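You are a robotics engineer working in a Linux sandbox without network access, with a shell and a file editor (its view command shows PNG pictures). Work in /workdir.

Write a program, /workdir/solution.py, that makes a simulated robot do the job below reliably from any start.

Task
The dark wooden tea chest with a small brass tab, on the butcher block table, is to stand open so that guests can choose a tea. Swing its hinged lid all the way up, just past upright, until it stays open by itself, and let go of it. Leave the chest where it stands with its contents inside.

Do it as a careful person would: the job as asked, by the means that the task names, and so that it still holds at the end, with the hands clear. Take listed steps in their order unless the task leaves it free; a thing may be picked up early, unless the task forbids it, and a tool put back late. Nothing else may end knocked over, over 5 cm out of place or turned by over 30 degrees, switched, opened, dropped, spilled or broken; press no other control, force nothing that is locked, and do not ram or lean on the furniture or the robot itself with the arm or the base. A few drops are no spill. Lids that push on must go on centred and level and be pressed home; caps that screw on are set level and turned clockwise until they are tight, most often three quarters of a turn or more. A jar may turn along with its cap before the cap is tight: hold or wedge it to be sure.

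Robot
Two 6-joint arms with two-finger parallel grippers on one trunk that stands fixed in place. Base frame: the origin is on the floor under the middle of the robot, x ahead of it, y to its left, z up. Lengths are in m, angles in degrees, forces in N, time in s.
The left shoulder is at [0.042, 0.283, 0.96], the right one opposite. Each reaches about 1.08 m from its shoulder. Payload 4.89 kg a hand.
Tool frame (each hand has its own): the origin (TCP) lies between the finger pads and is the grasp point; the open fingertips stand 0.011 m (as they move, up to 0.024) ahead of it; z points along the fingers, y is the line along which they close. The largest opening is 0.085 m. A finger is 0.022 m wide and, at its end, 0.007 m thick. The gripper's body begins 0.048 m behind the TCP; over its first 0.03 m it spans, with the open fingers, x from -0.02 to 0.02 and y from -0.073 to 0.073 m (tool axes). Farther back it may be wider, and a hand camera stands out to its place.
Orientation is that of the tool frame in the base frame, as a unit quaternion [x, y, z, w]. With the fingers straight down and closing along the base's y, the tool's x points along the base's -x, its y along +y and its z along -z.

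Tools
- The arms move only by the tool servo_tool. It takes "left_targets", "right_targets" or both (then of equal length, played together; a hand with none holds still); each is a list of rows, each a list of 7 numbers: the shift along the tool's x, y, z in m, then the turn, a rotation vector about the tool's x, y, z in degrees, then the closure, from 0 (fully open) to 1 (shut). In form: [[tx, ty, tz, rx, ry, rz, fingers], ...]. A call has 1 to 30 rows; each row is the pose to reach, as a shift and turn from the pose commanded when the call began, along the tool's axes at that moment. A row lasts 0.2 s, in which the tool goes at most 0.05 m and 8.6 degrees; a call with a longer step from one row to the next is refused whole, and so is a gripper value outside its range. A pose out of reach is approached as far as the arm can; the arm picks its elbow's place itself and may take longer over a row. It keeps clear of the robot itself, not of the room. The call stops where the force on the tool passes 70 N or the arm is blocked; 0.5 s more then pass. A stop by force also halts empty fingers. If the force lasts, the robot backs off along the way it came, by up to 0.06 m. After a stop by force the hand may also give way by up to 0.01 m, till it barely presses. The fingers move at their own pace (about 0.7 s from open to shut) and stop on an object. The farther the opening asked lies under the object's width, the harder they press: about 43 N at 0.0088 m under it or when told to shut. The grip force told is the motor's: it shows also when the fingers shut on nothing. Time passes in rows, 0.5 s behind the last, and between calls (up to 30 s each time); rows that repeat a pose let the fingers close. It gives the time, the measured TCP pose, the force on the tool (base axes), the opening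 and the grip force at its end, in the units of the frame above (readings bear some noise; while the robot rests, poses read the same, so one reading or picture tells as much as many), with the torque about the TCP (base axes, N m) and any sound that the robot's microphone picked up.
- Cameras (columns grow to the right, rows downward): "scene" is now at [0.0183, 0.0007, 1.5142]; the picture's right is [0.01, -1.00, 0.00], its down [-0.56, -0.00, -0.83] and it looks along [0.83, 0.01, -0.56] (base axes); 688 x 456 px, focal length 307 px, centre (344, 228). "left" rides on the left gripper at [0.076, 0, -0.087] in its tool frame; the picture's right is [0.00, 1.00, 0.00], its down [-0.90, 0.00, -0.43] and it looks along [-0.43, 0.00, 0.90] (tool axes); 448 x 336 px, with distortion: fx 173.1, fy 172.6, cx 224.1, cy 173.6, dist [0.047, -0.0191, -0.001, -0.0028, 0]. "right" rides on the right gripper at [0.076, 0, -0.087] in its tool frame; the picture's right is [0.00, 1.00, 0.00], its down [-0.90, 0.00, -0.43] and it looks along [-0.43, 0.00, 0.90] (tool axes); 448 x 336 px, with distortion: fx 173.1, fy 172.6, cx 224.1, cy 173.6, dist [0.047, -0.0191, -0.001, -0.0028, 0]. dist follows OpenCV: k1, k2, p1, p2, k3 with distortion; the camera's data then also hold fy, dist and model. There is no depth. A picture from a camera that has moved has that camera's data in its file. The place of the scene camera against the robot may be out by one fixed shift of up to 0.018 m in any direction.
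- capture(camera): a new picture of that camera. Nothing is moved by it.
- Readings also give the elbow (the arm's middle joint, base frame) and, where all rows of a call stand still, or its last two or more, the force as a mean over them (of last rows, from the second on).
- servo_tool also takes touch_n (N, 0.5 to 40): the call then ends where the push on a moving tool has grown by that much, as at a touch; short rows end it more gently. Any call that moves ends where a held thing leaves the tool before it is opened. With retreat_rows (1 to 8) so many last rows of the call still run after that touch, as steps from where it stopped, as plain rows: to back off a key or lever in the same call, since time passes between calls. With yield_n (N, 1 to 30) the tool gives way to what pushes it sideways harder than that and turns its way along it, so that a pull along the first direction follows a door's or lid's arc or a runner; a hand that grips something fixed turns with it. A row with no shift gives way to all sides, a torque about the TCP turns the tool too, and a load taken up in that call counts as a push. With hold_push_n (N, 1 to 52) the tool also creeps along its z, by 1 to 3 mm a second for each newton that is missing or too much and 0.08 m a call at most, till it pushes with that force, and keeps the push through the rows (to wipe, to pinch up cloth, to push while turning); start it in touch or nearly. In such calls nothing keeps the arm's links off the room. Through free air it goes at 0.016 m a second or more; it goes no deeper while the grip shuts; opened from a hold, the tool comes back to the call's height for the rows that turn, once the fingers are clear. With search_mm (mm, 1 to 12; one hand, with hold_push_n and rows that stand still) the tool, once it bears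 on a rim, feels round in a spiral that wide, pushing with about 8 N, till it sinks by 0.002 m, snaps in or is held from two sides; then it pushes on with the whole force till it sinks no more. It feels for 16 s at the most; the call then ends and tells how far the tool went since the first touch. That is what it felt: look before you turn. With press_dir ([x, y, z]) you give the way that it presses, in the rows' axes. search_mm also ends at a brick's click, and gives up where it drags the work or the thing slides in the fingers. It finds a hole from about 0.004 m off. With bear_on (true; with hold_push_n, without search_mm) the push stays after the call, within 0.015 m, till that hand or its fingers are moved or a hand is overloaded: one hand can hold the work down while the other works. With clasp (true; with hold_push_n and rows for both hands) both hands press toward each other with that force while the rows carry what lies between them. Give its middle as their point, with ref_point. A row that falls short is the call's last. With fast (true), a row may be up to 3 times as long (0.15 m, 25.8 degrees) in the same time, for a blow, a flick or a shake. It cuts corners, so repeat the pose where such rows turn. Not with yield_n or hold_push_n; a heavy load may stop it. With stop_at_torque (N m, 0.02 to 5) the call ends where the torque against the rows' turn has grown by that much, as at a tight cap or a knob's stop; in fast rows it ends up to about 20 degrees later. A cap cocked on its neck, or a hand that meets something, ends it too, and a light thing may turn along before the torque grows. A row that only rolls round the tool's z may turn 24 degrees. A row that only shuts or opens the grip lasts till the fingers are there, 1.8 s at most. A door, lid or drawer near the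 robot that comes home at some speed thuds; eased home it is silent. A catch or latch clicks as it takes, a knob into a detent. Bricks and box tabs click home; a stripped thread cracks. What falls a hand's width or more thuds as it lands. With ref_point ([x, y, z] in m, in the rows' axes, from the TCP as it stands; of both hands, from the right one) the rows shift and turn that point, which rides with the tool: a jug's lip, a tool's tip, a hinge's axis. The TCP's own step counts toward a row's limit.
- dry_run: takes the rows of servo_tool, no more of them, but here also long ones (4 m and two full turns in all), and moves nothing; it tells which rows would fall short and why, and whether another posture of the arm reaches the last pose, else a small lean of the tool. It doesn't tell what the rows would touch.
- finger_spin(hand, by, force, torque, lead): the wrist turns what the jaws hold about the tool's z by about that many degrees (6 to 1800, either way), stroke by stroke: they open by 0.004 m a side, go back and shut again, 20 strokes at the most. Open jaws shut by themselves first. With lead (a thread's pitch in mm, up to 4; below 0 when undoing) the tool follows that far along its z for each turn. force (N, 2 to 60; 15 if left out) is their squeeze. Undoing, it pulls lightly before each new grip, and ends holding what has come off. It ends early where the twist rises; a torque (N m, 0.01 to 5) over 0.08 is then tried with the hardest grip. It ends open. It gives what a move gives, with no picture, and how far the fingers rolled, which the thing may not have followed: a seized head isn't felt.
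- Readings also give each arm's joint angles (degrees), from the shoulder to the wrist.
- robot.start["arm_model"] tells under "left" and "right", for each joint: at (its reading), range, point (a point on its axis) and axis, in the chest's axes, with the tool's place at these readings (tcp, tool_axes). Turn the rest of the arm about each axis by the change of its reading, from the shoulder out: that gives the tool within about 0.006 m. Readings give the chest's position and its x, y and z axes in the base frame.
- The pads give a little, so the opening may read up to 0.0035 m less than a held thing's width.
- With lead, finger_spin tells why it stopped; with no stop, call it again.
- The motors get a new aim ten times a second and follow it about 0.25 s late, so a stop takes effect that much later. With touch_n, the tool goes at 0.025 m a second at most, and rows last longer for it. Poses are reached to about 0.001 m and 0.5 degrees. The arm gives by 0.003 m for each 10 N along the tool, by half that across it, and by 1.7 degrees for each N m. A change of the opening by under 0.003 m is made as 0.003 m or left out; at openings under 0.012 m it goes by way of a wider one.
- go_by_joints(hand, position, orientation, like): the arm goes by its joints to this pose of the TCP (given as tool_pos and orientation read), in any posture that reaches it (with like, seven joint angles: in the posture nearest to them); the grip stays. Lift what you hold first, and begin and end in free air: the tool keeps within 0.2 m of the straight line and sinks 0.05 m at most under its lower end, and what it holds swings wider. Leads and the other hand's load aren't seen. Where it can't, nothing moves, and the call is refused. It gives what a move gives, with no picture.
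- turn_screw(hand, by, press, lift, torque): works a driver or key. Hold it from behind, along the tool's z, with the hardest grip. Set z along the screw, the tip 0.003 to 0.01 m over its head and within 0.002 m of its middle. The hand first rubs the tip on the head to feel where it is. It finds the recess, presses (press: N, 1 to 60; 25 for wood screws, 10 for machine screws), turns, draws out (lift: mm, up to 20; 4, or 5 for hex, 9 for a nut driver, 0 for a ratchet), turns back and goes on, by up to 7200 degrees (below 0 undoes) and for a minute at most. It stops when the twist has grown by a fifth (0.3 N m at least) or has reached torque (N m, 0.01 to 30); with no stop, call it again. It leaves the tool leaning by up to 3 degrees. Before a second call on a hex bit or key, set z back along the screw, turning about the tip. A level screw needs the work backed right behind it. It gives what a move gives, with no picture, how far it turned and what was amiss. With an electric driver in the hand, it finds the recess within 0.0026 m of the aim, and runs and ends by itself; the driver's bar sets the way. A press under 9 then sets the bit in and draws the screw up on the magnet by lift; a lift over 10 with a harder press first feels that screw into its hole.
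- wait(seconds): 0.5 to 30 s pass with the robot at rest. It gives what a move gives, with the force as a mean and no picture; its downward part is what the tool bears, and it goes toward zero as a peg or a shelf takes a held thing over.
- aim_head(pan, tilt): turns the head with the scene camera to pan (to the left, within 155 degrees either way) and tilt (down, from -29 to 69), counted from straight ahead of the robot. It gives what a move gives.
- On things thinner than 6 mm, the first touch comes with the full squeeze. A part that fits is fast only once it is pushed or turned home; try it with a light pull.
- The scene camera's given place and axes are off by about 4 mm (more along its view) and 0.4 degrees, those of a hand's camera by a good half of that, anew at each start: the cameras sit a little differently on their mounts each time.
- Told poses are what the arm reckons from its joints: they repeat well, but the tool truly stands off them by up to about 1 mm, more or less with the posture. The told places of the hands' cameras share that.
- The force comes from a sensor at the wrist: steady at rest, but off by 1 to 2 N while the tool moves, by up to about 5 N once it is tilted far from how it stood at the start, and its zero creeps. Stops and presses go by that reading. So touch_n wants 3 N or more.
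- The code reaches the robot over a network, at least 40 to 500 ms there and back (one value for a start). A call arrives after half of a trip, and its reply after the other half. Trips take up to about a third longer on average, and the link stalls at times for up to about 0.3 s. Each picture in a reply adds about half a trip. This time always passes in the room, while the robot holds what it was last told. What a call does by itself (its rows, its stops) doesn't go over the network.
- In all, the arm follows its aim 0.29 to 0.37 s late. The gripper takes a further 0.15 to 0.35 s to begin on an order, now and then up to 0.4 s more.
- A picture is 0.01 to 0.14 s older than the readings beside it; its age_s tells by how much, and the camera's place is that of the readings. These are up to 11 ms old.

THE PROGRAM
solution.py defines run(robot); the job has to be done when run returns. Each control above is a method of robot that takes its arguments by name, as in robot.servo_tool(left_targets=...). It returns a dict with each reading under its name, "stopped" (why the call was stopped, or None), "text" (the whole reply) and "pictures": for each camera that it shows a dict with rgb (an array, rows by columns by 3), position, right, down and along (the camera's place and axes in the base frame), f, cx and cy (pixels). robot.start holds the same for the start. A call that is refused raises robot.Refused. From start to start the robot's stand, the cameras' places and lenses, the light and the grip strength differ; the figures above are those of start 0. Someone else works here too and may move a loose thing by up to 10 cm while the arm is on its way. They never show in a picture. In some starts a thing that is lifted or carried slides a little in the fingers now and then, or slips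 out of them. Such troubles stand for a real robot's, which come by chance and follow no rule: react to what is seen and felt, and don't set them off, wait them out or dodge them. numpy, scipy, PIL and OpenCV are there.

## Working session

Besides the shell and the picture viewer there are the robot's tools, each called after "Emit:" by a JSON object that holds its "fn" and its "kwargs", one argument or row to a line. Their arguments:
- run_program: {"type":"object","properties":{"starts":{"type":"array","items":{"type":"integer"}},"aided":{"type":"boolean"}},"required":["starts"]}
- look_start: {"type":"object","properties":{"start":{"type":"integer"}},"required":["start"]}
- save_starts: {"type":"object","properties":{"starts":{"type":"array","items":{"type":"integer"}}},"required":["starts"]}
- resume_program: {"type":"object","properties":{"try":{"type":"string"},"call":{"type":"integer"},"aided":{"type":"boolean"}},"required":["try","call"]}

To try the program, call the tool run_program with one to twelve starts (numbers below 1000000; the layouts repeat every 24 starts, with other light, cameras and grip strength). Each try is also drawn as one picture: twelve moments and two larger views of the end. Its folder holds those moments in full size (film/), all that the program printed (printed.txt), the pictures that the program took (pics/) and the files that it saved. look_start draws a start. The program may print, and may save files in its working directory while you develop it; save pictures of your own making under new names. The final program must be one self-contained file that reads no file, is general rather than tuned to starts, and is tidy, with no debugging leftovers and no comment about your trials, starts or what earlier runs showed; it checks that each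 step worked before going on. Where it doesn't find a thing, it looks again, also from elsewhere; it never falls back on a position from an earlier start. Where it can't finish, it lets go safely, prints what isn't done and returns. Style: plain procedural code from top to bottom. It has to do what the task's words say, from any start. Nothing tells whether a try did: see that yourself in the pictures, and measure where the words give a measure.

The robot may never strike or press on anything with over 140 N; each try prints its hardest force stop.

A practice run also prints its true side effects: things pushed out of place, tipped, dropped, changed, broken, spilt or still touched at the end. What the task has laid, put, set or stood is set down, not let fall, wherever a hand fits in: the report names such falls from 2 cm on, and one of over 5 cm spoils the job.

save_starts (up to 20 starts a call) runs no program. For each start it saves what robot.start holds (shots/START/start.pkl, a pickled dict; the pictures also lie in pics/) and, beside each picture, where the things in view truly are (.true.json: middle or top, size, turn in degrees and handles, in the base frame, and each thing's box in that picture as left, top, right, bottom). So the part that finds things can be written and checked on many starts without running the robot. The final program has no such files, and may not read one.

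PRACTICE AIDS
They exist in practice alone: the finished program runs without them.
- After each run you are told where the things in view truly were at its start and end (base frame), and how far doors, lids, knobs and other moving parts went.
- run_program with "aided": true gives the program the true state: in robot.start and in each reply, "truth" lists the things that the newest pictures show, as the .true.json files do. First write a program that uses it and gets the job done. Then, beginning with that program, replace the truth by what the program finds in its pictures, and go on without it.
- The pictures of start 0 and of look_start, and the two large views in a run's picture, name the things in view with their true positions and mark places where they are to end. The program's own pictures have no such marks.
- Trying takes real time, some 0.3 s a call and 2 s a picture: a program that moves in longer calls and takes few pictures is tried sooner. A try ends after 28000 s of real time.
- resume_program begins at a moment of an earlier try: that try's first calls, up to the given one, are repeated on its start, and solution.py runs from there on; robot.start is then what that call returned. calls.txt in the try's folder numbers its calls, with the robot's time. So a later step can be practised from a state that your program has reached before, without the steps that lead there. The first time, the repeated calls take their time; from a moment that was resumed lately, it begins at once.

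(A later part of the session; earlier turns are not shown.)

Emit:
{"fn": "run_program", "kwargs": {
  "starts": [5,6,7,8,9,10,11,12,13,15,16,17]
}}

```text
start 5: the program ran to its end; ended at 36 s after 18 calls; force stops 0; side effects: none; picture: runs/007_start5/film.png
truly, at the start (base frame, m): tea chest lid middle [0.756, 0.022, 0.959], turned to -0.0 degrees (shut 0.0, open 100.0); tea chest middle [0.757, 0.021, 0.931], turned -135.0 degrees
truly, at the end (base frame, m): tea chest lid middle [0.803, -0.025, 1.004], turned to 100.0 degrees (shut 0.0, open 100.0); black tea sachet middle [0.702, -0.034, 0.926], turned -133.0 degrees; mint sachet middle [0.757, 0.021, 0.926], turned -133.0 degrees; tea chest middle [0.757, 0.021, 0.931], turned -135.0 degrees
truly, parts that move: tea chest lid turns from 0 (shut) to 100 (open) degrees: -0 at the start, -0 to 100 on the way, 100 at the end
search (array([  0.7973,  -0.0156,   0.9581, 134.8239,   0.    ]), 0.98, 0.3) 1.7s
move (True, 4.8, None, [-0.9, -0.1, -0.7], 80.6, None, None, []) 0.0s
mount_shift [0.25 0.75 1.  ] 0.2s
lid_angle (np.float64(0.0), 0.85, 0.85) 0.0s
recognise (array([  0.7929,  -0.0151,   0.9504, 134.9327,   0.    ]), 0.83, 0.3) 0.1s
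search (array([  0.7929,  -0.0152,   0.9502, 134.8806,   0.    ]), 0.83, 0.3) 0.5s
move (True, 8.0, None, [-2.6, 0.2, -0.5], 110.4, None, None, []) 0.0s
lid_angle (np.float64(2.0), 1.25, 1.21) 0.0s
recognise (array([  0.7934,  -0.0158,   0.9518, 134.9237,   0.4301]), 0.97, 0.3) 0.1s
move (True, 11.1, None, [-2.2, 0.7, 0.0], 111.9, None, None, []) 0.0s
lid_angle (np.float64(0.0), 1.29, 1.29) 0.1s
recognise (array([  0.7936,  -0.0158,   0.9523, 135.0845,   0.    ]), 0.99, 0.3) 0.1s
move (True, 13.8, None, [-2.8, 0.4, -0.5], 107.8, None, None, []) 0.0s
reach_under_tab [  0.7935  -0.0158   0.9522 135.0213   0.    ] 0.3s
move (True, 17.8, None, [-1.3, 0.7, -0.6], 94.9, None, None, []) 0.0s
lid_angle (np.float64(32.0), 1.0, 0.68) 0.1s
move (True, 22.5, None, [-1.9, 0.7, -0.5], 77.9, None, None, []) 0.0s
lid_angle (np.float64(74.0), 1.12, 0.51) 0.0s
move (True, 27.5, None, [-1.4, 0.5, -0.1], 67.3, None, None, []) 0.0s
move (True, 30.8, None, [-1.4, -1.0, 0.3], 70.9, None, None, []) 0.0s
move (True, 32.3, None, [-2.0, 0.1, 0.5], 82.2, None, None, []) 0.0s
mount_shift [0.   0.5  1.25] 0.3s
lid_angle (np.float64(96.0), 0.95, 0.33) 0.0s
recognise (array([  0.7952,  -0.0174,   0.951 , 134.8282,  97.7204]), 0.95, 0.02) 0.1s
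search None 0.4s
move (True, 36.3, None, [-0.4, -0.1, 0.2], 78.4, None, None, []) 0.0s
The tea chest stands open.

start 6: the program ran to its end; ended at 37 s after 18 calls; force stops 0; side effects: none; picture: runs/007_start6/film.png
truly, at the start (base frame, m): tea chest lid middle [0.792, -0.014, 0.959], turned to -0.0 degrees (shut 0.0, open 100.0); tea chest middle [0.792, -0.014, 0.931], turned -135.0 degrees
truly, at the end (base frame, m): tea chest lid middle [0.838, -0.06, 1.004], turned to 100.0 degrees (shut 0.0, open 100.0); black tea sachet middle [0.737, -0.07, 0.926], turned -133.0 degrees; mint sachet middle [0.792, -0.014, 0.926], turned -133.0 degrees; tea chest middle [0.792, -0.014, 0.931], turned -135.0 degrees
truly, parts that move: tea chest lid turns from 0 (shut) to 100 (open) degrees: -0 at the start, -0 to 100 on the way, 100 at the end
search (array([  0.8248,  -0.045 ,   0.9662, 134.634 ,   0.    ]), 0.98, 0.3) 1.8s
move (True, 4.9, None, [-1.1, -0.3, 0.4], 72.5, None, None, []) 0.0s
mount_shift [-0.5   2.75  5.25] 0.1s
lid_angle (np.float64(0.0), 0.8, 0.8) 0.0s
recognise None 0.1s
search (array([  0.8295,  -0.0493,   0.9515, 135.2068,   0.    ]), 0.81, 0.3) 0.4s
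move (True, 8.0, None, [-1.8, 0.4, 1.0], 102.4, None, None, []) 0.0s
lid_angle (np.float64(2.0), 1.26, 1.26) 0.0s
recognise (array([  0.8301,  -0.0496,   0.9529, 135.2325,   0.4065]), 0.97, 0.3) 0.1s
move (True, 11.2, None, [-2.0, 0.4, 1.6], 103.4, None, None, []) 0.0s
lid_angle (np.float64(0.0), 1.28, 1.28) 0.0s
recognise (array([  0.8301,  -0.0497,   0.9538, 135.2843,   0.    ]), 0.98, 0.3) 0.1s
move (True, 14.0, None, [-2.7, 0.0, 1.4], 99.1, None, None, []) 0.0s
reach_under_tab [  0.8301  -0.0496   0.9534 135.3105   0.    ] 0.3s
move (True, 17.9, None, [-2.1, -0.1, 0.6], 86.0, None, None, []) 0.0s
lid_angle (np.float64(32.0), 1.04, 0.71) 0.0s
move (True, 22.7, None, [-1.7, 0.3, 0.4], 66.8, None, None, []) 0.0s
lid_angle (np.float64(74.0), 0.96, 0.35) 0.0s
move (True, 27.8, None, [-1.0, 0.2, 0.6], 54.0, None, None, []) 0.0s
move (True, 31.4, None, [-1.0, -0.6, 0.6], 59.0, None, None, []) 0.0s
move (True, 32.9, None, [-0.7, -0.9, 0.5], 73.6, None, None, []) 0.0s
mount_shift [-0.75  2.75  5.5 ] 0.3s
lid_angle (np.float64(96.0), 0.93, 0.3) 0.1s
recognise (array([  0.8317,  -0.0516,   0.9523, 135.2544,  97.6312]), 0.94, 0.02) 0.1s
search None 0.6s
move (True, 37.0, None, [0.1, -0.3, 0.3], 77.3, None, None, []) 0.0s
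The tea chest stands open.

start 7: the program ran to its end; ended at 35 s after 18 calls; force stops 0; side effects: none; picture: runs/007_start7/film.png
truly, at the start (base frame, m): tea chest lid middle [0.792, 0.057, 0.959], turned to -0.0 degrees (shut 0.0, open 100.0)
truly, at the end (base frame, m): tea chest lid middle [0.838, 0.01, 1.004], turned to 100.0 degrees (shut 0.0, open 100.0)
truly, parts that move: tea chest lid turns from 0 (shut) to 100 (open) degrees: -0 at the start, -0 to 100 on the way, 100 at the end
search (array([  0.8456,   0.0098,   0.9649, 134.5575,   0.    ]), 0.99, 0.3) 1.9s
move (True, 5.0, None, [-0.1, -0.5, 0.3], 72.4, None, None, []) 0.0s
mount_shift [ 0.75  1.   -0.25] 0.2s
lid_angle (np.float64(12.0), 0.25, 0.23) 0.0s
recognise None 0.1s
search (array([  0.8277,   0.0197,   0.9502, 134.3668,   0.    ]), 0.84, 0.3) 0.5s
move (True, 7.8, None, [0.9, -0.8, 0.3], 106.7, None, None, []) 0.0s
lid_angle (np.float64(2.0), 1.27, 1.27) 0.0s
recognise (array([  0.8284,   0.0195,   0.951 , 134.9868,   0.7017]), 0.97, 0.3) 0.1s
move (True, 10.6, None, [0.1, -1.3, 0.4], 108.6, None, None, []) 0.0s
lid_angle (np.float64(0.0), 1.28, 1.28) 0.0s
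recognise (array([  0.8285,   0.0199,   0.9515, 135.2932,   0.    ]), 0.98, 0.3) 0.1s
move (True, 13.1, None, [-0.5, -0.9, 0.5], 104.6, None, None, []) 0.0s
reach_under_tab [  0.8284   0.0198   0.9515 135.0718   0.    ] 0.4s
move (True, 16.9, None, [-0.3, -1.0, -0.9], 91.7, None, None, []) 0.0s
lid_angle (np.float64(32.0), 0.98, 0.57) 0.0s
move (True, 21.4, None, [-0.3, -0.3, 0.1], 74.4, None, None, []) 0.0s
lid_angle (np.float64(74.0), 1.12, 0.45) 0.0s
move (True, 26.1, None, [-0.2, -0.5, -0.1], 63.3, None, None, []) 0.0s
move (True, 29.4, None, [0.3, -0.8, -0.3], 66.9, None, None, []) 0.0s
move (True, 30.9, None, [-0.1, -0.8, -0.2], 78.5, None, None, []) 0.0s
mount_shift [1.   1.25 1.  ] 0.2s
lid_angle (np.float64(96.0), 0.94, 0.32) 0.1s
recognise (array([  0.8305,   0.0184,   0.9507, 134.9221,  97.4113]), 0.95, 0.01) 0.1s
search None 0.6s
move (True, 34.9, None, [-0.3, 0.1, -0.6], 80.2, None, None, []) 0.0s
The tea chest stands open.

start 8: the program ran to its end; ended at 33 s after 18 calls; force stops 0; side effects: none; picture: runs/007_start8/film.png
truly, at the start (base frame, m): tea chest lid middle [0.756, 0.022, 0.959], turned to -0.0 degrees (shut 0.0, open 100.0); tea chest middle [0.757, 0.021, 0.931], turned -135.0 degrees; lid middle [0.82, 0.488, 1.037], turned -135.0 degrees
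truly, at the end (base frame, m): tea chest lid middle [0.803, -0.025, 1.004], turned to 100.0 degrees (shut 0.0, open 100.0); black tea sachet middle [0.702, -0.034, 0.926], turned -134.0 degrees; lid middle [0.82, 0.488, 1.037], turned -135.0 degrees; mint sachet middle [0.757, 0.021, 0.926], turned -133.0 degrees; tea chest middle [0.757, 0.021, 0.931], turned -135.0 degrees; chamomile sachet middle [0.813, 0.076, 0.926], turned -135.0 degrees
truly, parts that move: tea chest lid turns from 0 (shut) to 100 (open) degrees: -0 at the start, -0 to 100 on the way, 100 at the end
search (array([  0.8099,  -0.0136,   0.9509, 135.3067,   0.    ]), 0.98, 0.3) 1.7s
move (True, 4.2, None, [-2.7, -0.9, -0.1], 79.9, None, None, []) 0.0s
mount_shift [ 1.5  -0.75 -3.  ] 0.1s
lid_angle (np.float64(0.0), 0.2, 0.2) 0.1s
recognise (array([  0.8041,  -0.0145,   0.9415, 134.6167,   0.    ]), 0.62, 0.3) 0.1s
search (array([  0.7945,  -0.0147,   0.9523, 134.5488,   0.    ]), 0.74, 0.3) 0.4s
move (True, 6.7, None, [-2.0, -1.5, 1.1], 110.0, None, None, []) 0.0s
lid_angle (np.float64(2.0), 1.25, 1.2) 0.0s
recognise (array([  0.7947,  -0.0149,   0.9531, 134.7271,   0.5151]), 0.95, 0.3) 0.1s
move (True, 9.5, None, [-2.7, -1.2, 0.6], 111.4, None, None, []) 0.0s
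lid_angle (np.float64(0.0), 1.25, 1.25) 0.0s
recognise (array([  0.7946,  -0.0143,   0.9535, 134.8378,   0.    ]), 0.95, 0.3) 0.1s
move (True, 11.8, None, [-2.3, -1.1, 0.8], 107.6, None, None, []) 0.0s
reach_under_tab [  0.7947  -0.0146   0.9533 134.7884   0.    ] 0.3s
move (True, 15.6, None, [-2.6, -1.6, 0.2], 94.8, None, None, []) 0.0s
lid_angle (np.float64(32.0), 0.88, 0.44) 0.0s
move (True, 19.9, None, [-1.8, -1.4, 0.5], 78.0, None, None, []) 0.0s
lid_angle (np.float64(76.0), 1.07, 0.67) 0.0s
move (True, 24.6, None, [-1.9, -1.6, 0.6], 66.4, None, None, []) 0.0s
move (True, 27.9, None, [-1.5, -1.6, 0.3], 69.9, None, None, []) 0.0s
move (True, 29.2, None, [-1.8, -1.6, -0.3], 82.4, None, None, []) 0.0s
mount_shift [ 1.75 -1.5  -2.5 ] 0.3s
lid_angle (np.float64(100.0), 0.93, 0.36) 0.1s
recognise (array([  0.7968,  -0.0175,   0.9522, 134.39  ,  96.9636]), 0.91, 0.11) 0.1s
search None 0.6s
move (True, 32.6, None, [-0.3, 0.0, -0.3], 85.0, None, None, []) 0.0s
The tea chest stands open.

start 9: the program ran to its end; ended at 36 s after 18 calls; force stops 0; side effects: none; picture: runs/007_start9/film.png
truly, at the start (base frame, m): tea chest lid middle [0.792, -0.014, 0.959], turned to -0.0 degrees (shut 0.0, open 100.0); tea chest middle [0.792, -0.014, 0.931], turned -135.0 degrees; lid middle [0.856, 0.453, 1.037], turned -135.0 degrees
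truly, at the end (base frame, m): tea chest lid middle [0.838, -0.06, 1.004], turned to 100.0 degrees (shut 0.0, open 100.0); black tea sachet middle [0.737, -0.07, 0.926], turned -133.0 degrees; mint sachet middle [0.792, -0.014, 0.926], turned -133.0 degrees; tea chest middle [0.792, -0.014, 0.931], turned -135.0 degrees; lid middle [0.856, 0.453, 1.037], turned -135.0 degrees
truly, parts that move: tea chest lid turns from 0 (shut) to 100 (open) degrees: -0 at the start, -0 to 100 on the way, 100 at the end
search (array([  0.834 ,  -0.0449,   0.9625, 134.5623,   0.    ]), 0.94, 0.3) 1.9s
move (True, 4.8, None, [-1.1, 0.1, 1.7], 71.2, None, None, []) 0.0s
mount_shift [-0.25  1.   -0.25] 0.2s
lid_angle (np.float64(2.0), 0.68, 0.65) 0.0s
recognise None 0.1s
search (array([  0.8272,  -0.0482,   0.9494, 134.8512,   0.    ]), 0.71, 0.3) 0.5s
move (True, 8.0, None, [-1.0, -0.8, 2.4], 102.6, None, None, []) 0.0s
lid_angle (np.float64(2.0), 1.16, 1.14) 0.0s
recognise (array([  0.8292,  -0.0495,   0.9501, 135.1258,   0.9615]), 0.89, 0.3) 0.1s
move (True, 11.0, None, [-1.7, -0.9, 2.4], 104.0, None, None, []) 0.0s
lid_angle (np.float64(2.0), 1.23, 1.23) 0.0s
recognise (array([  0.8294,  -0.0498,   0.9505, 135.2788,   0.9465]), 0.93, 0.3) 0.1s
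move (True, 13.8, None, [-1.5, -0.6, 2.3], 99.5, None, None, []) 0.0s
reach_under_tab [  0.829   -0.0492   0.9507 135.3081   0.    ] 0.4s
move (True, 17.7, None, [-1.1, -0.4, 1.2], 85.7, None, None, []) 0.0s
lid_angle (np.float64(32.0), 0.79, 0.59) 0.0s
move (True, 22.4, None, [-1.6, -0.3, 2.1], 67.4, None, None, []) 0.0s
lid_angle (np.float64(74.0), 1.06, 0.46) 0.1s
move (True, 27.3, None, [-0.7, -0.6, 1.1], 55.1, None, None, []) 0.0s
move (True, 30.5, None, [-0.8, -0.2, 1.7], 59.6, None, None, []) 0.0s
move (True, 32.0, None, [-0.3, -0.5, 1.2], 74.2, None, None, []) 0.0s
mount_shift [-0.5   0.75  0.25] 0.2s
lid_angle (np.float64(98.0), 0.83, 0.25) 0.0s
recognise (array([  0.8301,  -0.0513,   0.9491, 135.0739,  98.148 ]), 0.91, 0.0) 0.1s
search None 0.5s
move (True, 35.9, None, [0.2, 0.5, -0.2], 82.8, None, None, []) 0.0s
The tea chest stands open.

start 10: the program ran to its end; ended at 36 s after 18 calls; force stops 0; side effects: none; picture: runs/007_start10/film.png
truly, at the start (base frame, m): tea chest lid middle [0.792, 0.057, 0.959], turned to -0.0 degrees (shut 0.0, open 100.0)
truly, at the end (base frame, m): tea chest lid middle [0.838, 0.011, 1.004], turned to 100.0 degrees (shut 0.0, open 100.0)
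truly, parts that move: tea chest lid turns from 0 (shut) to 100 (open) degrees: -0 at the start, -0 to 100 on the way, 100 at the end
search (array([  0.8363,   0.0254,   0.9584, 134.7644,   0.    ]), 0.97, 0.3) 1.7s
move (True, 4.5, None, [-0.2, 0.2, 0.0], 76.0, None, None, []) 0.0s
mount_shift [-3.   -0.75 -5.75] 0.2s
lid_angle (np.float64(4.0), 0.64, 0.62) 0.0s
recognise (array([  0.8302,   0.0199,   0.9493, 134.8659,   1.7864]), 0.81, 0.3) 0.1s
search (array([  0.8298,   0.0201,   0.9506, 134.8906,   0.    ]), 0.81, 0.3) 0.5s
move (True, 7.7, None, [-0.3, 0.9, -0.3], 106.6, None, None, []) 0.0s
lid_angle (np.float64(2.0), 1.24, 1.21) 0.0s
recognise (array([  0.8298,   0.0202,   0.9525, 135.0417,   0.3887]), 0.95, 0.3) 0.1s
move (True, 10.7, None, [-0.2, 1.4, -0.6], 108.3, None, None, []) 0.0s
lid_angle (np.float64(2.0), 1.28, 1.28) 0.0s
recognise (array([  0.8296,   0.0199,   0.953 , 135.0799,   0.5541]), 0.98, 0.3) 0.1s
move (True, 13.5, None, [-0.7, 1.0, -1.0], 104.3, None, None, []) 0.0s
reach_under_tab [  0.8297   0.0202   0.9529 135.1451   0.    ] 0.3s
move (True, 17.4, None, [-0.8, 0.5, -1.5], 91.6, None, None, []) 0.0s
lid_angle (np.float64(32.0), 1.0, 0.72) 0.0s
move (True, 22.1, None, [-0.5, 0.4, -0.6], 74.1, None, None, []) 0.0s
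lid_angle (np.float64(74.0), 1.1, 0.53) 0.0s
move (True, 27.0, None, [-0.6, 0.5, -0.6], 62.7, None, None, []) 0.0s
move (True, 30.4, None, [0.2, 0.6, -0.8], 66.5, None, None, []) 0.0s
move (True, 31.9, None, [-0.6, 0.0, -0.3], 78.4, None, None, []) 0.0s
mount_shift [-3.   -1.   -5.75] 0.3s
lid_angle (np.float64(98.0), 0.87, 0.29) 0.1s
recognise (array([  0.8314,   0.0181,   0.9514, 135.0589,  97.2549]), 0.95, 0.0) 0.1s
search None 0.6s
move (True, 35.5, None, [0.8, -0.1, -0.1], 86.0, None, None, []) 0.0s
The tea chest stands open.

start 11: the program ran to its end; ended at 34 s after 18 calls; force stops 0; side effects: none; picture: runs/007_start11/film.png
truly, at the start (base frame, m): tea chest lid middle [0.756, 0.022, 0.959], turned to -0.0 degrees (shut 0.0, open 100.0)
truly, at the end (base frame, m): tea chest lid middle [0.803, -0.025, 1.004], turned to 100.0 degrees (shut 0.0, open 100.0); black tea sachet middle [0.702, -0.034, 0.926], turned -133.0 degrees
truly, parts that move: tea chest lid turns from 0 (shut) to 100 (open) degrees: -0 at the start, -0 to 100 on the way, 100 at the end
search (array([  0.7976,  -0.0172,   0.9594, 134.5934,   0.    ]), 0.97, 0.3) 1.8s
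move (True, 4.6, None, [-0.1, -0.4, 0.1], 80.3, None, None, []) 0.0s
mount_shift [ 1.    0.25 -1.75] 0.2s
lid_angle (np.float64(0.0), 0.82, 0.82) 0.0s
recognise (array([  0.7942,  -0.0147,   0.9492, 134.9926,   0.    ]), 0.84, 0.3) 0.1s
search (array([  0.7942,  -0.0149,   0.9491, 135.0275,   0.    ]), 0.85, 0.3) 0.4s
move (True, 7.2, None, [0.5, -1.1, 0.2], 110.2, None, None, []) 0.0s
lid_angle (np.float64(2.0), 1.26, 1.19) 0.0s
recognise (array([  0.7942,  -0.0158,   0.9505, 135.1233,   0.8975]), 0.97, 0.3) 0.1s
move (True, 10.0, None, [0.2, -1.3, 0.3], 111.8, None, None, []) 0.0s
lid_angle (np.float64(0.0), 1.29, 1.29) 0.1s
recognise (array([  0.7936,  -0.0161,   0.9504, 135.4248,   0.    ]), 0.99, 0.3) 0.1s
move (True, 12.5, None, [0.4, -0.8, 0.2], 108.1, None, None, []) 0.0s
reach_under_tab [  0.7937  -0.0156   0.9509 135.2947   0.    ] 0.4s
move (True, 16.3, None, [0.0, -0.8, -0.4], 95.0, None, None, []) 0.0s
lid_angle (np.float64(32.0), 0.93, 0.67) 0.1s
move (True, 20.8, None, [0.5, -1.2, 0.2], 77.9, None, None, []) 0.0s
lid_angle (np.float64(74.0), 1.06, 0.56) 0.0s
move (True, 25.4, None, [0.1, -0.8, 0.3], 67.2, None, None, []) 0.0s
move (True, 28.4, None, [0.4, -1.0, -0.2], 70.8, None, None, []) 0.0s
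move (True, 29.7, None, [0.0, -0.8, 0.0], 82.7, None, None, []) 0.0s
mount_shift [ 1.    0.5  -1.75] 0.3s
lid_angle (np.float64(96.0), 0.93, 0.4) 0.0s
recognise (array([  0.7959,  -0.0164,   0.9509, 135.0448,  97.2483]), 0.94, 0.02) 0.1s
search None 0.6s
move (True, 33.5, None, [-0.3, -0.2, 0.3], 79.7, None, None, []) 0.0s
The tea chest stands open.

start 12: the program ran to its end; ended at 34 s after 18 calls; force stops 0; side effects: none; picture: runs/007_start12/film.png
truly, at the start (base frame, m): tea chest lid middle [0.792, -0.014, 0.959], turned to -0.0 degrees (shut 0.0, open 100.0)
truly, at the end (base frame, m): tea chest lid middle [0.838, -0.06, 1.004], turned to 100.0 degrees (shut 0.0, open 100.0)
truly, parts that move: tea chest lid turns from 0 (shut) to 100 (open) degrees: -0 at the start, -0 to 100 on the way, 100 at the end
search (array([  0.8372,  -0.0674,   0.956 , 134.642 ,   0.    ]), 0.97, 0.3) 2.0s
move (True, 5.0, None, [-0.9, -0.3, -1.1], 69.8, None, None, []) 0.0s
mount_shift [ 0.75  0.5  -3.25] 0.1s
lid_angle (np.float64(30.0), 0.18, 0.02) 0.0s
recognise None 0.1s
search (array([  0.8283,  -0.0521,   0.9487, 134.7943,   0.    ]), 0.72, 0.3) 0.5s
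move (True, 7.6, None, [-0.7, -0.7, -1.2], 102.2, None, None, []) 0.0s
lid_angle (np.float64(2.0), 1.23, 1.21) 0.0s
recognise (array([  0.8292,  -0.0522,   0.9504, 135.116 ,   0.1418]), 0.94, 0.3) 0.1s
move (True, 10.4, None, [-0.9, -0.8, -0.7], 103.5, None, None, []) 0.0s
lid_angle (np.float64(2.0), 1.26, 1.26) 0.0s
recognise (array([  0.83  ,  -0.0526,   0.9508, 134.91  ,   0.5174]), 0.96, 0.3) 0.1s
move (True, 13.0, None, [-0.5, -0.8, -1.1], 99.0, None, None, []) 0.0s
reach_under_tab [  0.8294  -0.0523   0.9506 135.1915   0.    ] 0.3s
move (True, 16.8, None, [-1.5, -0.4, -1.0], 85.9, None, None, []) 0.0s
lid_angle (np.float64(32.0), 0.83, 0.6) 0.0s
move (True, 21.2, None, [-1.0, 0.0, -0.9], 67.1, None, None, []) 0.0s
lid_angle (np.float64(74.0), 1.05, 0.5) 0.0s
move (True, 25.8, None, [-0.7, -0.3, -0.7], 53.9, None, None, []) 0.0s
move (True, 28.8, None, [-0.5, -1.0, -0.9], 58.9, None, None, []) 0.0s
move (True, 30.1, None, [-0.7, -0.8, -0.5], 73.7, None, None, []) 0.0s
mount_shift [ 0.75  0.75 -3.25] 0.2s
lid_angle (np.float64(98.0), 0.85, 0.24) 0.0s
recognise (array([  0.8311,  -0.0542,   0.9498, 135.4697,  97.5415]), 0.93, 0.0) 0.1s
search None 0.4s
move (True, 33.8, None, [0.1, 0.3, -0.2], 74.2, None, None, []) 0.0s
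The tea chest stands open.

start 13: the program ran to its end; ended at 36 s after 18 calls; force stops 0; side effects: none; picture: runs/007_start13/film.png
truly, at the start (base frame, m): tea chest lid middle [0.792, 0.057, 0.959], turned to -0.0 degrees (shut 0.0, open 100.0)
truly, at the end (base frame, m): tea chest lid middle [0.838, 0.011, 1.004], turned to 100.0 degrees (shut 0.0, open 100.0)
truly, parts that move: tea chest lid turns from 0 (shut) to 100 (open) degrees: -0 at the start, -0 to 100 on the way, 100 at the end
search (array([  0.8375,   0.0059,   0.9517, 134.9226,   0.    ]), 0.98, 0.3) 1.7s
move (True, 4.4, None, [-1.5, 0.2, -0.3], 75.5, None, None, []) 0.0s
mount_shift [ 0.25 -0.75 -4.75] 0.2s
lid_angle (np.float64(0.0), 0.22, 0.22) 0.0s
recognise (array([  0.8289,   0.0165,   0.952 , 134.8332,   0.    ]), 0.85, 0.3) 0.1s
search (array([  0.8284,   0.0189,   0.9496, 134.9492,   0.    ]), 0.84, 0.3) 0.5s
move (True, 7.6, None, [-2.6, 0.7, -0.2], 106.5, None, None, []) 0.0s
lid_angle (np.float64(0.0), 1.25, 1.25) 0.0s
recognise (array([  0.8296,   0.0183,   0.9502, 135.2126,   0.    ]), 0.97, 0.3) 0.1s
move (True, 10.8, None, [-3.5, 0.8, -0.2], 108.4, None, None, []) 0.0s
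lid_angle (np.float64(0.0), 1.29, 1.29) 0.0s
recognise (array([  0.83  ,   0.0178,   0.9504, 135.3161,   0.    ]), 0.99, 0.3) 0.1s
move (True, 13.7, None, [-3.3, 0.8, -0.6], 104.3, None, None, []) 0.0s
reach_under_tab [  0.8297   0.0181   0.9504 135.2645   0.    ] 0.3s
move (True, 17.7, None, [-2.5, 0.8, -1.1], 91.5, None, None, []) 0.0s
lid_angle (np.float64(32.0), 0.95, 0.7) 0.1s
move (True, 22.4, None, [-2.7, 0.8, -0.7], 74.3, None, None, []) 0.0s
lid_angle (np.float64(76.0), 1.08, 0.56) 0.0s
move (True, 27.4, None, [-2.2, 0.5, -0.3], 63.1, None, None, []) 0.0s
move (True, 30.8, None, [-1.6, 0.0, -0.7], 66.8, None, None, []) 0.0s
move (True, 32.2, None, [-1.7, 0.1, -0.4], 78.5, None, None, []) 0.0s
mount_shift [ 0.5  -0.25 -4.5 ] 0.2s
lid_angle (np.float64(96.0), 0.94, 0.41) 0.0s
recognise (array([  0.8306,   0.0175,   0.9497, 135.2905,  98.211 ]), 0.94, 0.0) 0.1s
search None 0.6s
move (True, 36.0, None, [-0.1, -0.5, 0.4], 84.8, None, None, []) 0.0s
The tea chest stands open.

start 15: the program ran to its end; ended at 36 s after 18 calls; force stops 0; side effects: none; picture: runs/007_start15/film.png
truly, at the start (base frame, m): tea chest lid middle [0.792, -0.014, 0.959], turned to -0.0 degrees (shut 0.0, open 100.0)
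truly, at the end (base frame, m): tea chest lid middle [0.838, -0.06, 1.004], turned to 100.0 degrees (shut 0.0, open 100.0)
truly, parts that move: tea chest lid turns from 0 (shut) to 100 (open) degrees: -0 at the start, -0 to 100 on the way, 100 at the end
search (array([  0.8314,  -0.0438,   0.9544, 134.6518,   0.    ]), 0.98, 0.3) 2.0s
move (True, 4.9, None, [-0.8, 0.0, 0.0], 73.0, None, None, []) 0.0s
mount_shift [-2.25 -1.25 -3.  ] 0.2s
lid_angle (np.float64(8.0), 0.8, 0.7) 0.0s
recognise (array([  0.829 ,  -0.0515,   0.9476, 134.5079,   2.9683]), 0.78, 0.3) 0.1s
search (array([  0.8288,  -0.0512,   0.9497, 134.7132,   0.    ]), 0.8, 0.3) 0.5s
move (True, 7.9, None, [-1.1, -0.2, -0.1], 102.2, None, None, []) 0.0s
lid_angle (np.float64(2.0), 1.23, 1.2) 0.0s
recognise (array([  0.829 ,  -0.0518,   0.9512, 134.5792,   0.7432]), 0.95, 0.3) 0.1s
move (True, 10.9, None, [-2.1, -0.2, -0.3], 103.4, None, None, []) 0.0s
lid_angle (np.float64(2.0), 1.28, 1.28) 0.0s
recognise (array([  0.8294,  -0.0518,   0.9512, 134.7196,   0.7552]), 0.98, 0.3) 0.1s
move (True, 13.8, None, [-1.8, 0.3, -0.3], 98.9, None, None, []) 0.0s
reach_under_tab [  0.829   -0.0516   0.9515 134.7877   0.    ] 0.3s
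move (True, 17.7, None, [-1.6, 0.3, -0.6], 85.7, None, None, []) 0.0s
lid_angle (np.float64(32.0), 0.9, 0.63) 0.1s
move (True, 22.4, None, [-1.2, 0.7, -0.7], 67.2, None, None, []) 0.0s
lid_angle (np.float64(76.0), 1.1, 0.57) 0.0s
move (True, 27.4, None, [-1.6, 0.2, 0.1], 53.8, None, None, []) 0.0s
move (True, 30.8, None, [-0.8, 0.1, -0.2], 58.6, None, None, []) 0.0s
move (True, 32.3, None, [-0.5, -0.1, -0.6], 74.0, None, None, []) 0.0s
mount_shift [-2.  -1.5 -2.5] 0.2s
lid_angle (np.float64(96.0), 0.98, 0.36) 0.0s
recognise (array([  0.8309,  -0.0531,   0.9495, 134.4973,  97.4378]), 0.92, 0.1) 0.1s
search None 0.4s
move (True, 36.0, None, [0.1, -0.1, -0.4], 80.1, None, None, []) 0.0s
The tea chest stands open.

start 16: the program ran to its end; ended at 35 s after 18 calls; force stops 0; side effects: none; picture: runs/007_start16/film.png
truly, at the start (base frame, m): tea chest lid middle [0.792, 0.057, 0.959], turned to -0.0 degrees (shut 0.0, open 100.0)
truly, at the end (base frame, m): tea chest lid middle [0.838, 0.011, 1.004], turned to 100.0 degrees (shut 0.0, open 100.0)
truly, parts that move: tea chest lid turns from 0 (shut) to 100 (open) degrees: -0 at the start, -0 to 100 on the way, 100 at the end
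search (array([  0.829 ,   0.0099,   0.9504, 135.172 ,   0.    ]), 0.95, 0.3) 1.7s
move (True, 4.6, None, [0.8, 1.4, -1.7], 77.7, None, None, []) 0.0s
mount_shift [ 0.25  1.   -2.75] 0.1s
lid_angle (np.float64(0.0), 0.28, 0.28) 0.0s
recognise (array([  0.828 ,   0.0212,   0.9487, 135.2998,   0.    ]), 0.82, 0.3) 0.2s
search (array([  0.828 ,   0.0212,   0.9489, 135.3176,   0.    ]), 0.82, 0.3) 0.6s
move (True, 7.8, None, [1.1, 1.6, -1.9], 107.2, None, None, []) 0.0s
lid_angle (np.float64(2.0), 1.24, 1.24) 0.0s
recognise (array([  0.829 ,   0.0205,   0.9491, 135.1861,   0.6266]), 0.95, 0.3) 0.1s
move (True, 10.7, None, [1.4, 2.4, -2.4], 108.7, None, None, []) 0.0s
lid_angle (np.float64(0.0), 1.27, 1.27) 0.0s
recognise (array([  0.8293,   0.0204,   0.9498, 135.3901,   0.    ]), 0.97, 0.3) 0.1s
move (True, 13.5, None, [1.1, 2.3, -2.1], 104.8, None, None, []) 0.0s
reach_under_tab [  0.829    0.0206   0.9497 135.3231   0.    ] 0.4s
move (True, 17.3, None, [0.5, 2.0, -3.0], 91.6, None, None, []) 0.0s
lid_angle (np.float64(32.0), 0.92, 0.69) 0.0s
move (True, 21.9, None, [1.0, 1.7, -1.7], 74.9, None, None, []) 0.0s
lid_angle (np.float64(74.0), 1.15, 0.52) 0.0s
move (True, 26.7, None, [0.4, 1.8, -2.1], 63.6, None, None, []) 0.0s
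move (True, 30.0, None, [1.2, 1.3, -2.3], 66.7, None, None, []) 0.0s
move (True, 31.4, None, [1.1, 1.3, -2.0], 79.1, None, None, []) 0.0s
mount_shift [ 0.    1.5  -2.25] 0.3s
lid_angle (np.float64(98.0), 0.89, 0.31) 0.0s
recognise (array([  0.8308,   0.0195,   0.9493, 135.3536,  97.7717]), 0.94, 0.0) 0.1s
search None 0.5s
move (True, 35.0, None, [0.1, 0.6, -0.5], 77.8, None, None, []) 0.0s
The tea chest stands open.

start 17: the program ran to its end; ended at 36 s after 18 calls; force stops 0; side effects: none; picture: runs/007_start17/film.png
truly, at the start (base frame, m): tea chest lid middle [0.756, 0.022, 0.959], turned to -0.0 degrees (shut 0.0, open 100.0)
truly, at the end (base frame, m): tea chest lid middle [0.803, -0.025, 1.004], turned to 100.0 degrees (shut 0.0, open 100.0); black tea sachet middle [0.702, -0.034, 0.926], turned -133.0 degrees
truly, parts that move: tea chest lid turns from 0 (shut) to 100 (open) degrees: -0 at the start, -0 to 100 on the way, 100 at the end
search (array([  0.8011,  -0.0189,   0.957 , 134.7934,   0.    ]), 0.99, 0.3) 1.8s
move (True, 4.9, None, [2.3, -0.9, 1.0], 79.7, None, None, []) 0.0s
mount_shift [-1.   -0.25 -0.25] 0.2s
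lid_angle (np.float64(0.0), 0.47, 0.47) 0.0s
recognise (array([  0.7938,  -0.0153,   0.9503, 134.5482,   0.    ]), 0.85, 0.3) 0.1s
search (array([  0.7938,  -0.0154,   0.9503, 134.465 ,   0.    ]), 0.86, 0.3) 0.5s
move (True, 8.0, None, [2.3, -1.0, 1.2], 110.0, None, None, []) 0.0s
lid_angle (np.float64(2.0), 1.26, 1.26) 0.0s
recognise (array([  0.794 ,  -0.0161,   0.9516, 134.7202,   0.6918]), 0.97, 0.3) 0.1s
move (True, 10.9, None, [3.3, -0.9, 1.4], 111.8, None, None, []) 0.0s
lid_angle (np.float64(0.0), 1.29, 1.29) 0.0s
recognise (array([  0.7939,  -0.0162,   0.9517, 134.9673,   0.    ]), 0.99, 0.3) 0.1s
move (True, 13.4, None, [2.8, -0.8, 1.0], 107.7, None, None, []) 0.0s
reach_under_tab [  0.7939  -0.0159   0.9519 134.8751   0.    ] 0.3s
move (True, 17.3, None, [2.6, -0.4, -0.2], 94.8, None, None, []) 0.0s
lid_angle (np.float64(32.0), 0.99, 0.64) 0.1s
move (True, 21.8, None, [1.8, -0.2, 0.7], 78.1, None, None, []) 0.0s
lid_angle (np.float64(76.0), 1.08, 0.42) 0.0s
move (True, 26.6, None, [1.4, -0.3, 1.0], 66.8, None, None, []) 0.0s
move (True, 30.0, None, [2.0, -0.5, 0.5], 70.4, None, None, []) 0.0s
move (True, 31.5, None, [1.8, -0.6, 0.9], 82.5, None, None, []) 0.0s
mount_shift [-0.5   0.25 -0.25] 0.3s
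lid_angle (np.float64(96.0), 0.99, 0.35) 0.0s
recognise (array([  0.796 ,  -0.0167,   0.9515, 134.7104,  97.3329]), 0.95, 0.05) 0.1s
search None 0.5s
move (True, 35.6, None, [0.2, -0.2, 0.1], 77.3, None, None, []) 0.0s
The tea chest stands open.
```

Emit:
{"fn": "save_starts", "kwargs": {
  "starts": [200,201,202,203,204,205,206,207,208,209,210,211,212,213,214,215,216,217,218,219]
}}

```text
shots/200: start.pkl, pics/000_scene.true.json, pics/000_right.true.json, pics/000_left.true.json
shots/201: start.pkl, pics/000_scene.true.json, pics/000_right.true.json, pics/000_left.true.json
shots/202: start.pkl, pics/000_scene.true.json, pics/000_right.true.json, pics/000_left.true.json
shots/203: start.pkl, pics/000_scene.true.json, pics/000_right.true.json, pics/000_left.true.json
shots/204: start.pkl, pics/000_scene.true.json, pics/000_right.true.json, pics/000_left.true.json
shots/205: start.pkl, pics/000_scene.true.json, pics/000_right.true.json, pics/000_left.true.json
shots/206: start.pkl, pics/000_scene.true.json, pics/000_right.true.json, pics/000_left.true.json
shots/207: start.pkl, pics/000_scene.true.json, pics/000_right.true.json, pics/000_left.true.json
shots/208: start.pkl, pics/000_scene.true.json, pics/000_right.true.json, pics/000_left.true.json
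shots/209: start.pkl, pics/000_scene.true.json, pics/000_right.true.json, pics/000_left.true.json
shots/210: start.pkl, pics/000_scene.true.json, pics/000_right.true.json, pics/000_left.true.json
shots/211: start.pkl, pics/000_scene.true.json, pics/000_right.true.json, pics/000_left.true.json
shots/212: start.pkl, pics/000_scene.true.json, pics/000_right.true.json, pics/000_left.true.json
shots/213: start.pkl, pics/000_scene.true.json, pics/000_right.true.json, pics/000_left.true.json
shots/214: start.pkl, pics/000_scene.true.json, pics/000_right.true.json, pics/000_left.true.json
shots/215: start.pkl, pics/000_scene.true.json, pics/000_right.true.json, pics/000_left.true.json
shots/216: start.pkl, pics/000_scene.true.json, pics/000_right.true.json, pics/000_left.true.json
shots/217: start.pkl, pics/000_scene.true.json, pics/000_right.true.json, pics/000_left.true.json
shots/218: start.pkl, pics/000_scene.true.json, pics/000_right.true.json, pics/000_left.true.json
shots/219: start.pkl, pics/000_scene.true.json, pics/000_right.true.json, pics/000_left.true.json
```

Emit:
{"fn": "save_starts", "kwargs": {
  "starts": [220,221,222,223,224,225,226,227,228,229,230,231,232,233,234,235,236,237,238,239]
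}}

```text
shots/220: start.pkl, pics/000_scene.true.json, pics/000_right.true.json, pics/000_left.true.json
shots/221: start.pkl, pics/000_scene.true.json, pics/000_right.true.json, pics/000_left.true.json
shots/222: start.pkl, pics/000_scene.true.json, pics/000_right.true.json, pics/000_left.true.json
shots/223: start.pkl, pics/000_scene.true.json, pics/000_right.true.json, pics/000_left.true.json
shots/224: start.pkl, pics/000_scene.true.json, pics/000_right.true.json, pics/000_left.true.json
shots/225: start.pkl, pics/000_scene.true.json, pics/000_right.true.json, pics/000_left.true.json
shots/226: start.pkl, pics/000_scene.true.json, pics/000_right.true.json, pics/000_left.true.json
shots/227: start.pkl, pics/000_scene.true.json, pics/000_right.true.json, pics/000_left.true.json
shots/228: start.pkl, pics/000_scene.true.json, pics/000_right.true.json, pics/000_left.true.json
shots/229: start.pkl, pics/000_scene.true.json, pics/000_right.true.json, pics/000_left.true.json
shots/230: start.pkl, pics/000_scene.true.json, pics/000_right.true.json, pics/000_left.true.json
shots/231: start.pkl, pics/000_scene.true.json, pics/000_right.true.json, pics/000_left.true.json
shots/232: start.pkl, pics/000_scene.true.json, pics/000_right.true.json, pics/000_left.true.json
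shots/233: start.pkl, pics/000_scene.true.json, pics/000_right.true.json, pics/000_left.true.json
shots/234: start.pkl, pics/000_scene.true.json, pics/000_right.true.json, pics/000_left.true.json
shots/235: start.pkl, pics/000_scene.true.json, pics/000_right.true.json, pics/000_left.true.json
shots/236: start.pkl, pics/000_scene.true.json, pics/000_right.true.json, pics/000_left.true.json
shots/237: start.pkl, pics/000_scene.true.json, pics/000_right.true.json, pics/000_left.true.json
shots/238: start.pkl, pics/000_scene.true.json, pics/000_right.true.json, pics/000_left.true.json
shots/239: start.pkl, pics/000_scene.true.json, pics/000_right.true.json, pics/000_left.true.json
```

Emit:
{"fn": "save_starts", "kwargs": {
  "starts": [240,241,242,243,244,245,246,247,248,249,250,251,252,253,254,255,256,257,258,259]
}}

```text
shots/240: start.pkl, pics/000_scene.true.json, pics/000_right.true.json, pics/000_left.true.json
shots/241: start.pkl, pics/000_scene.true.json, pics/000_right.true.json, pics/000_left.true.json
shots/242: start.pkl, pics/000_scene.true.json, pics/000_right.true.json, pics/000_left.true.json
shots/243: start.pkl, pics/000_scene.true.json, pics/000_right.true.json, pics/000_left.true.json
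shots/244: start.pkl, pics/000_scene.true.json, pics/000_right.true.json, pics/000_left.true.json
shots/245: start.pkl, pics/000_scene.true.json, pics/000_right.true.json, pics/000_left.true.json
shots/246: start.pkl, pics/000_scene.true.json, pics/000_right.true.json, pics/000_left.true.json
shots/247: start.pkl, pics/000_scene.true.json, pics/000_right.true.json, pics/000_left.true.json
shots/248: start.pkl, pics/000_scene.true.json, pics/000_right.true.json, pics/000_left.true.json
shots/249: start.pkl, pics/000_scene.true.json, pics/000_right.true.json, pics/000_left.true.json
shots/250: start.pkl, pics/000_scene.true.json, pics/000_right.true.json, pics/000_left.true.json
shots/251: start.pkl, pics/000_scene.true.json, pics/000_right.true.json, pics/000_left.true.json
shots/252: start.pkl, pics/000_scene.true.json, pics/000_right.true.json, pics/000_left.true.json
shots/253: start.pkl, pics/000_scene.true.json, pics/000_right.true.json, pics/000_left.true.json
shots/254: start.pkl, pics/000_scene.true.json, pics/000_right.true.json, pics/000_left.true.json
shots/255: start.pkl, pics/000_scene.true.json, pics/000_right.true.json, pics/000_left.true.json
shots/256: start.pkl, pics/000_scene.true.json, pics/000_right.true.json, pics/000_left.true.json
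shots/257: start.pkl, pics/000_scene.true.json, pics/000_right.true.json, pics/000_left.true.json
shots/258: start.pkl, pics/000_scene.true.json, pics/000_right.true.json, pics/000_left.true.json
shots/259: start.pkl, pics/000_scene.true.json, pics/000_right.true.json, pics/000_left.true.json
```

Emit:
{"fn": "save_starts", "kwargs": {
  "starts": [260,261,262,263,264,265,266,267,268,269,270,271,272,273,274,275,276,277,278,279]
}}

```text
shots/260: start.pkl, pics/000_scene.true.json, pics/000_right.true.json, pics/000_left.true.json
shots/261: start.pkl, pics/000_scene.true.json, pics/000_right.true.json, pics/000_left.true.json
shots/262: start.pkl, pics/000_scene.true.json, pics/000_right.true.json, pics/000_left.true.json
shots/263: start.pkl, pics/000_scene.true.json, pics/000_right.true.json, pics/000_left.true.json
shots/264: start.pkl, pics/000_scene.true.json, pics/000_right.true.json, pics/000_left.true.json
shots/265: start.pkl, pics/000_scene.true.json, pics/000_right.true.json, pics/000_left.true.json
shots/266: start.pkl, pics/000_scene.true.json, pics/000_right.true.json, pics/000_left.true.json
shots/267: start.pkl, pics/000_scene.true.json, pics/000_right.true.json, pics/000_left.true.json
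shots/268: start.pkl, pics/000_scene.true.json, pics/000_right.true.json, pics/000_left.true.json
shots/269: start.pkl, pics/000_scene.true.json, pics/000_right.true.json, pics/000_left.true.json
shots/270: start.pkl, pics/000_scene.true.json, pics/000_right.true.json, pics/000_left.true.json
shots/271: start.pkl, pics/000_scene.true.json, pics/000_right.true.json, pics/000_left.true.json
shots/272: start.pkl, pics/000_scene.true.json, pics/000_right.true.json, pics/000_left.true.json
shots/273: start.pkl, pics/000_scene.true.json, pics/000_right.true.json, pics/000_left.true.json
shots/274: start.pkl, pics/000_scene.true.json, pics/000_right.true.json, pics/000_left.true.json
shots/275: start.pkl, pics/000_scene.true.json, pics/000_right.true.json, pics/000_left.true.json
shots/276: start.pkl, pics/000_scene.true.json, pics/000_right.true.json, pics/000_left.true.json
shots/277: start.pkl, pics/000_scene.true.json, pics/000_right.true.json, pics/000_left.true.json
shots/278: start.pkl, pics/000_scene.true.json, pics/000_right.true.json, pics/000_left.true.json
shots/279: start.pkl, pics/000_scene.true.json, pics/000_right.true.json, pics/000_left.true.json
```

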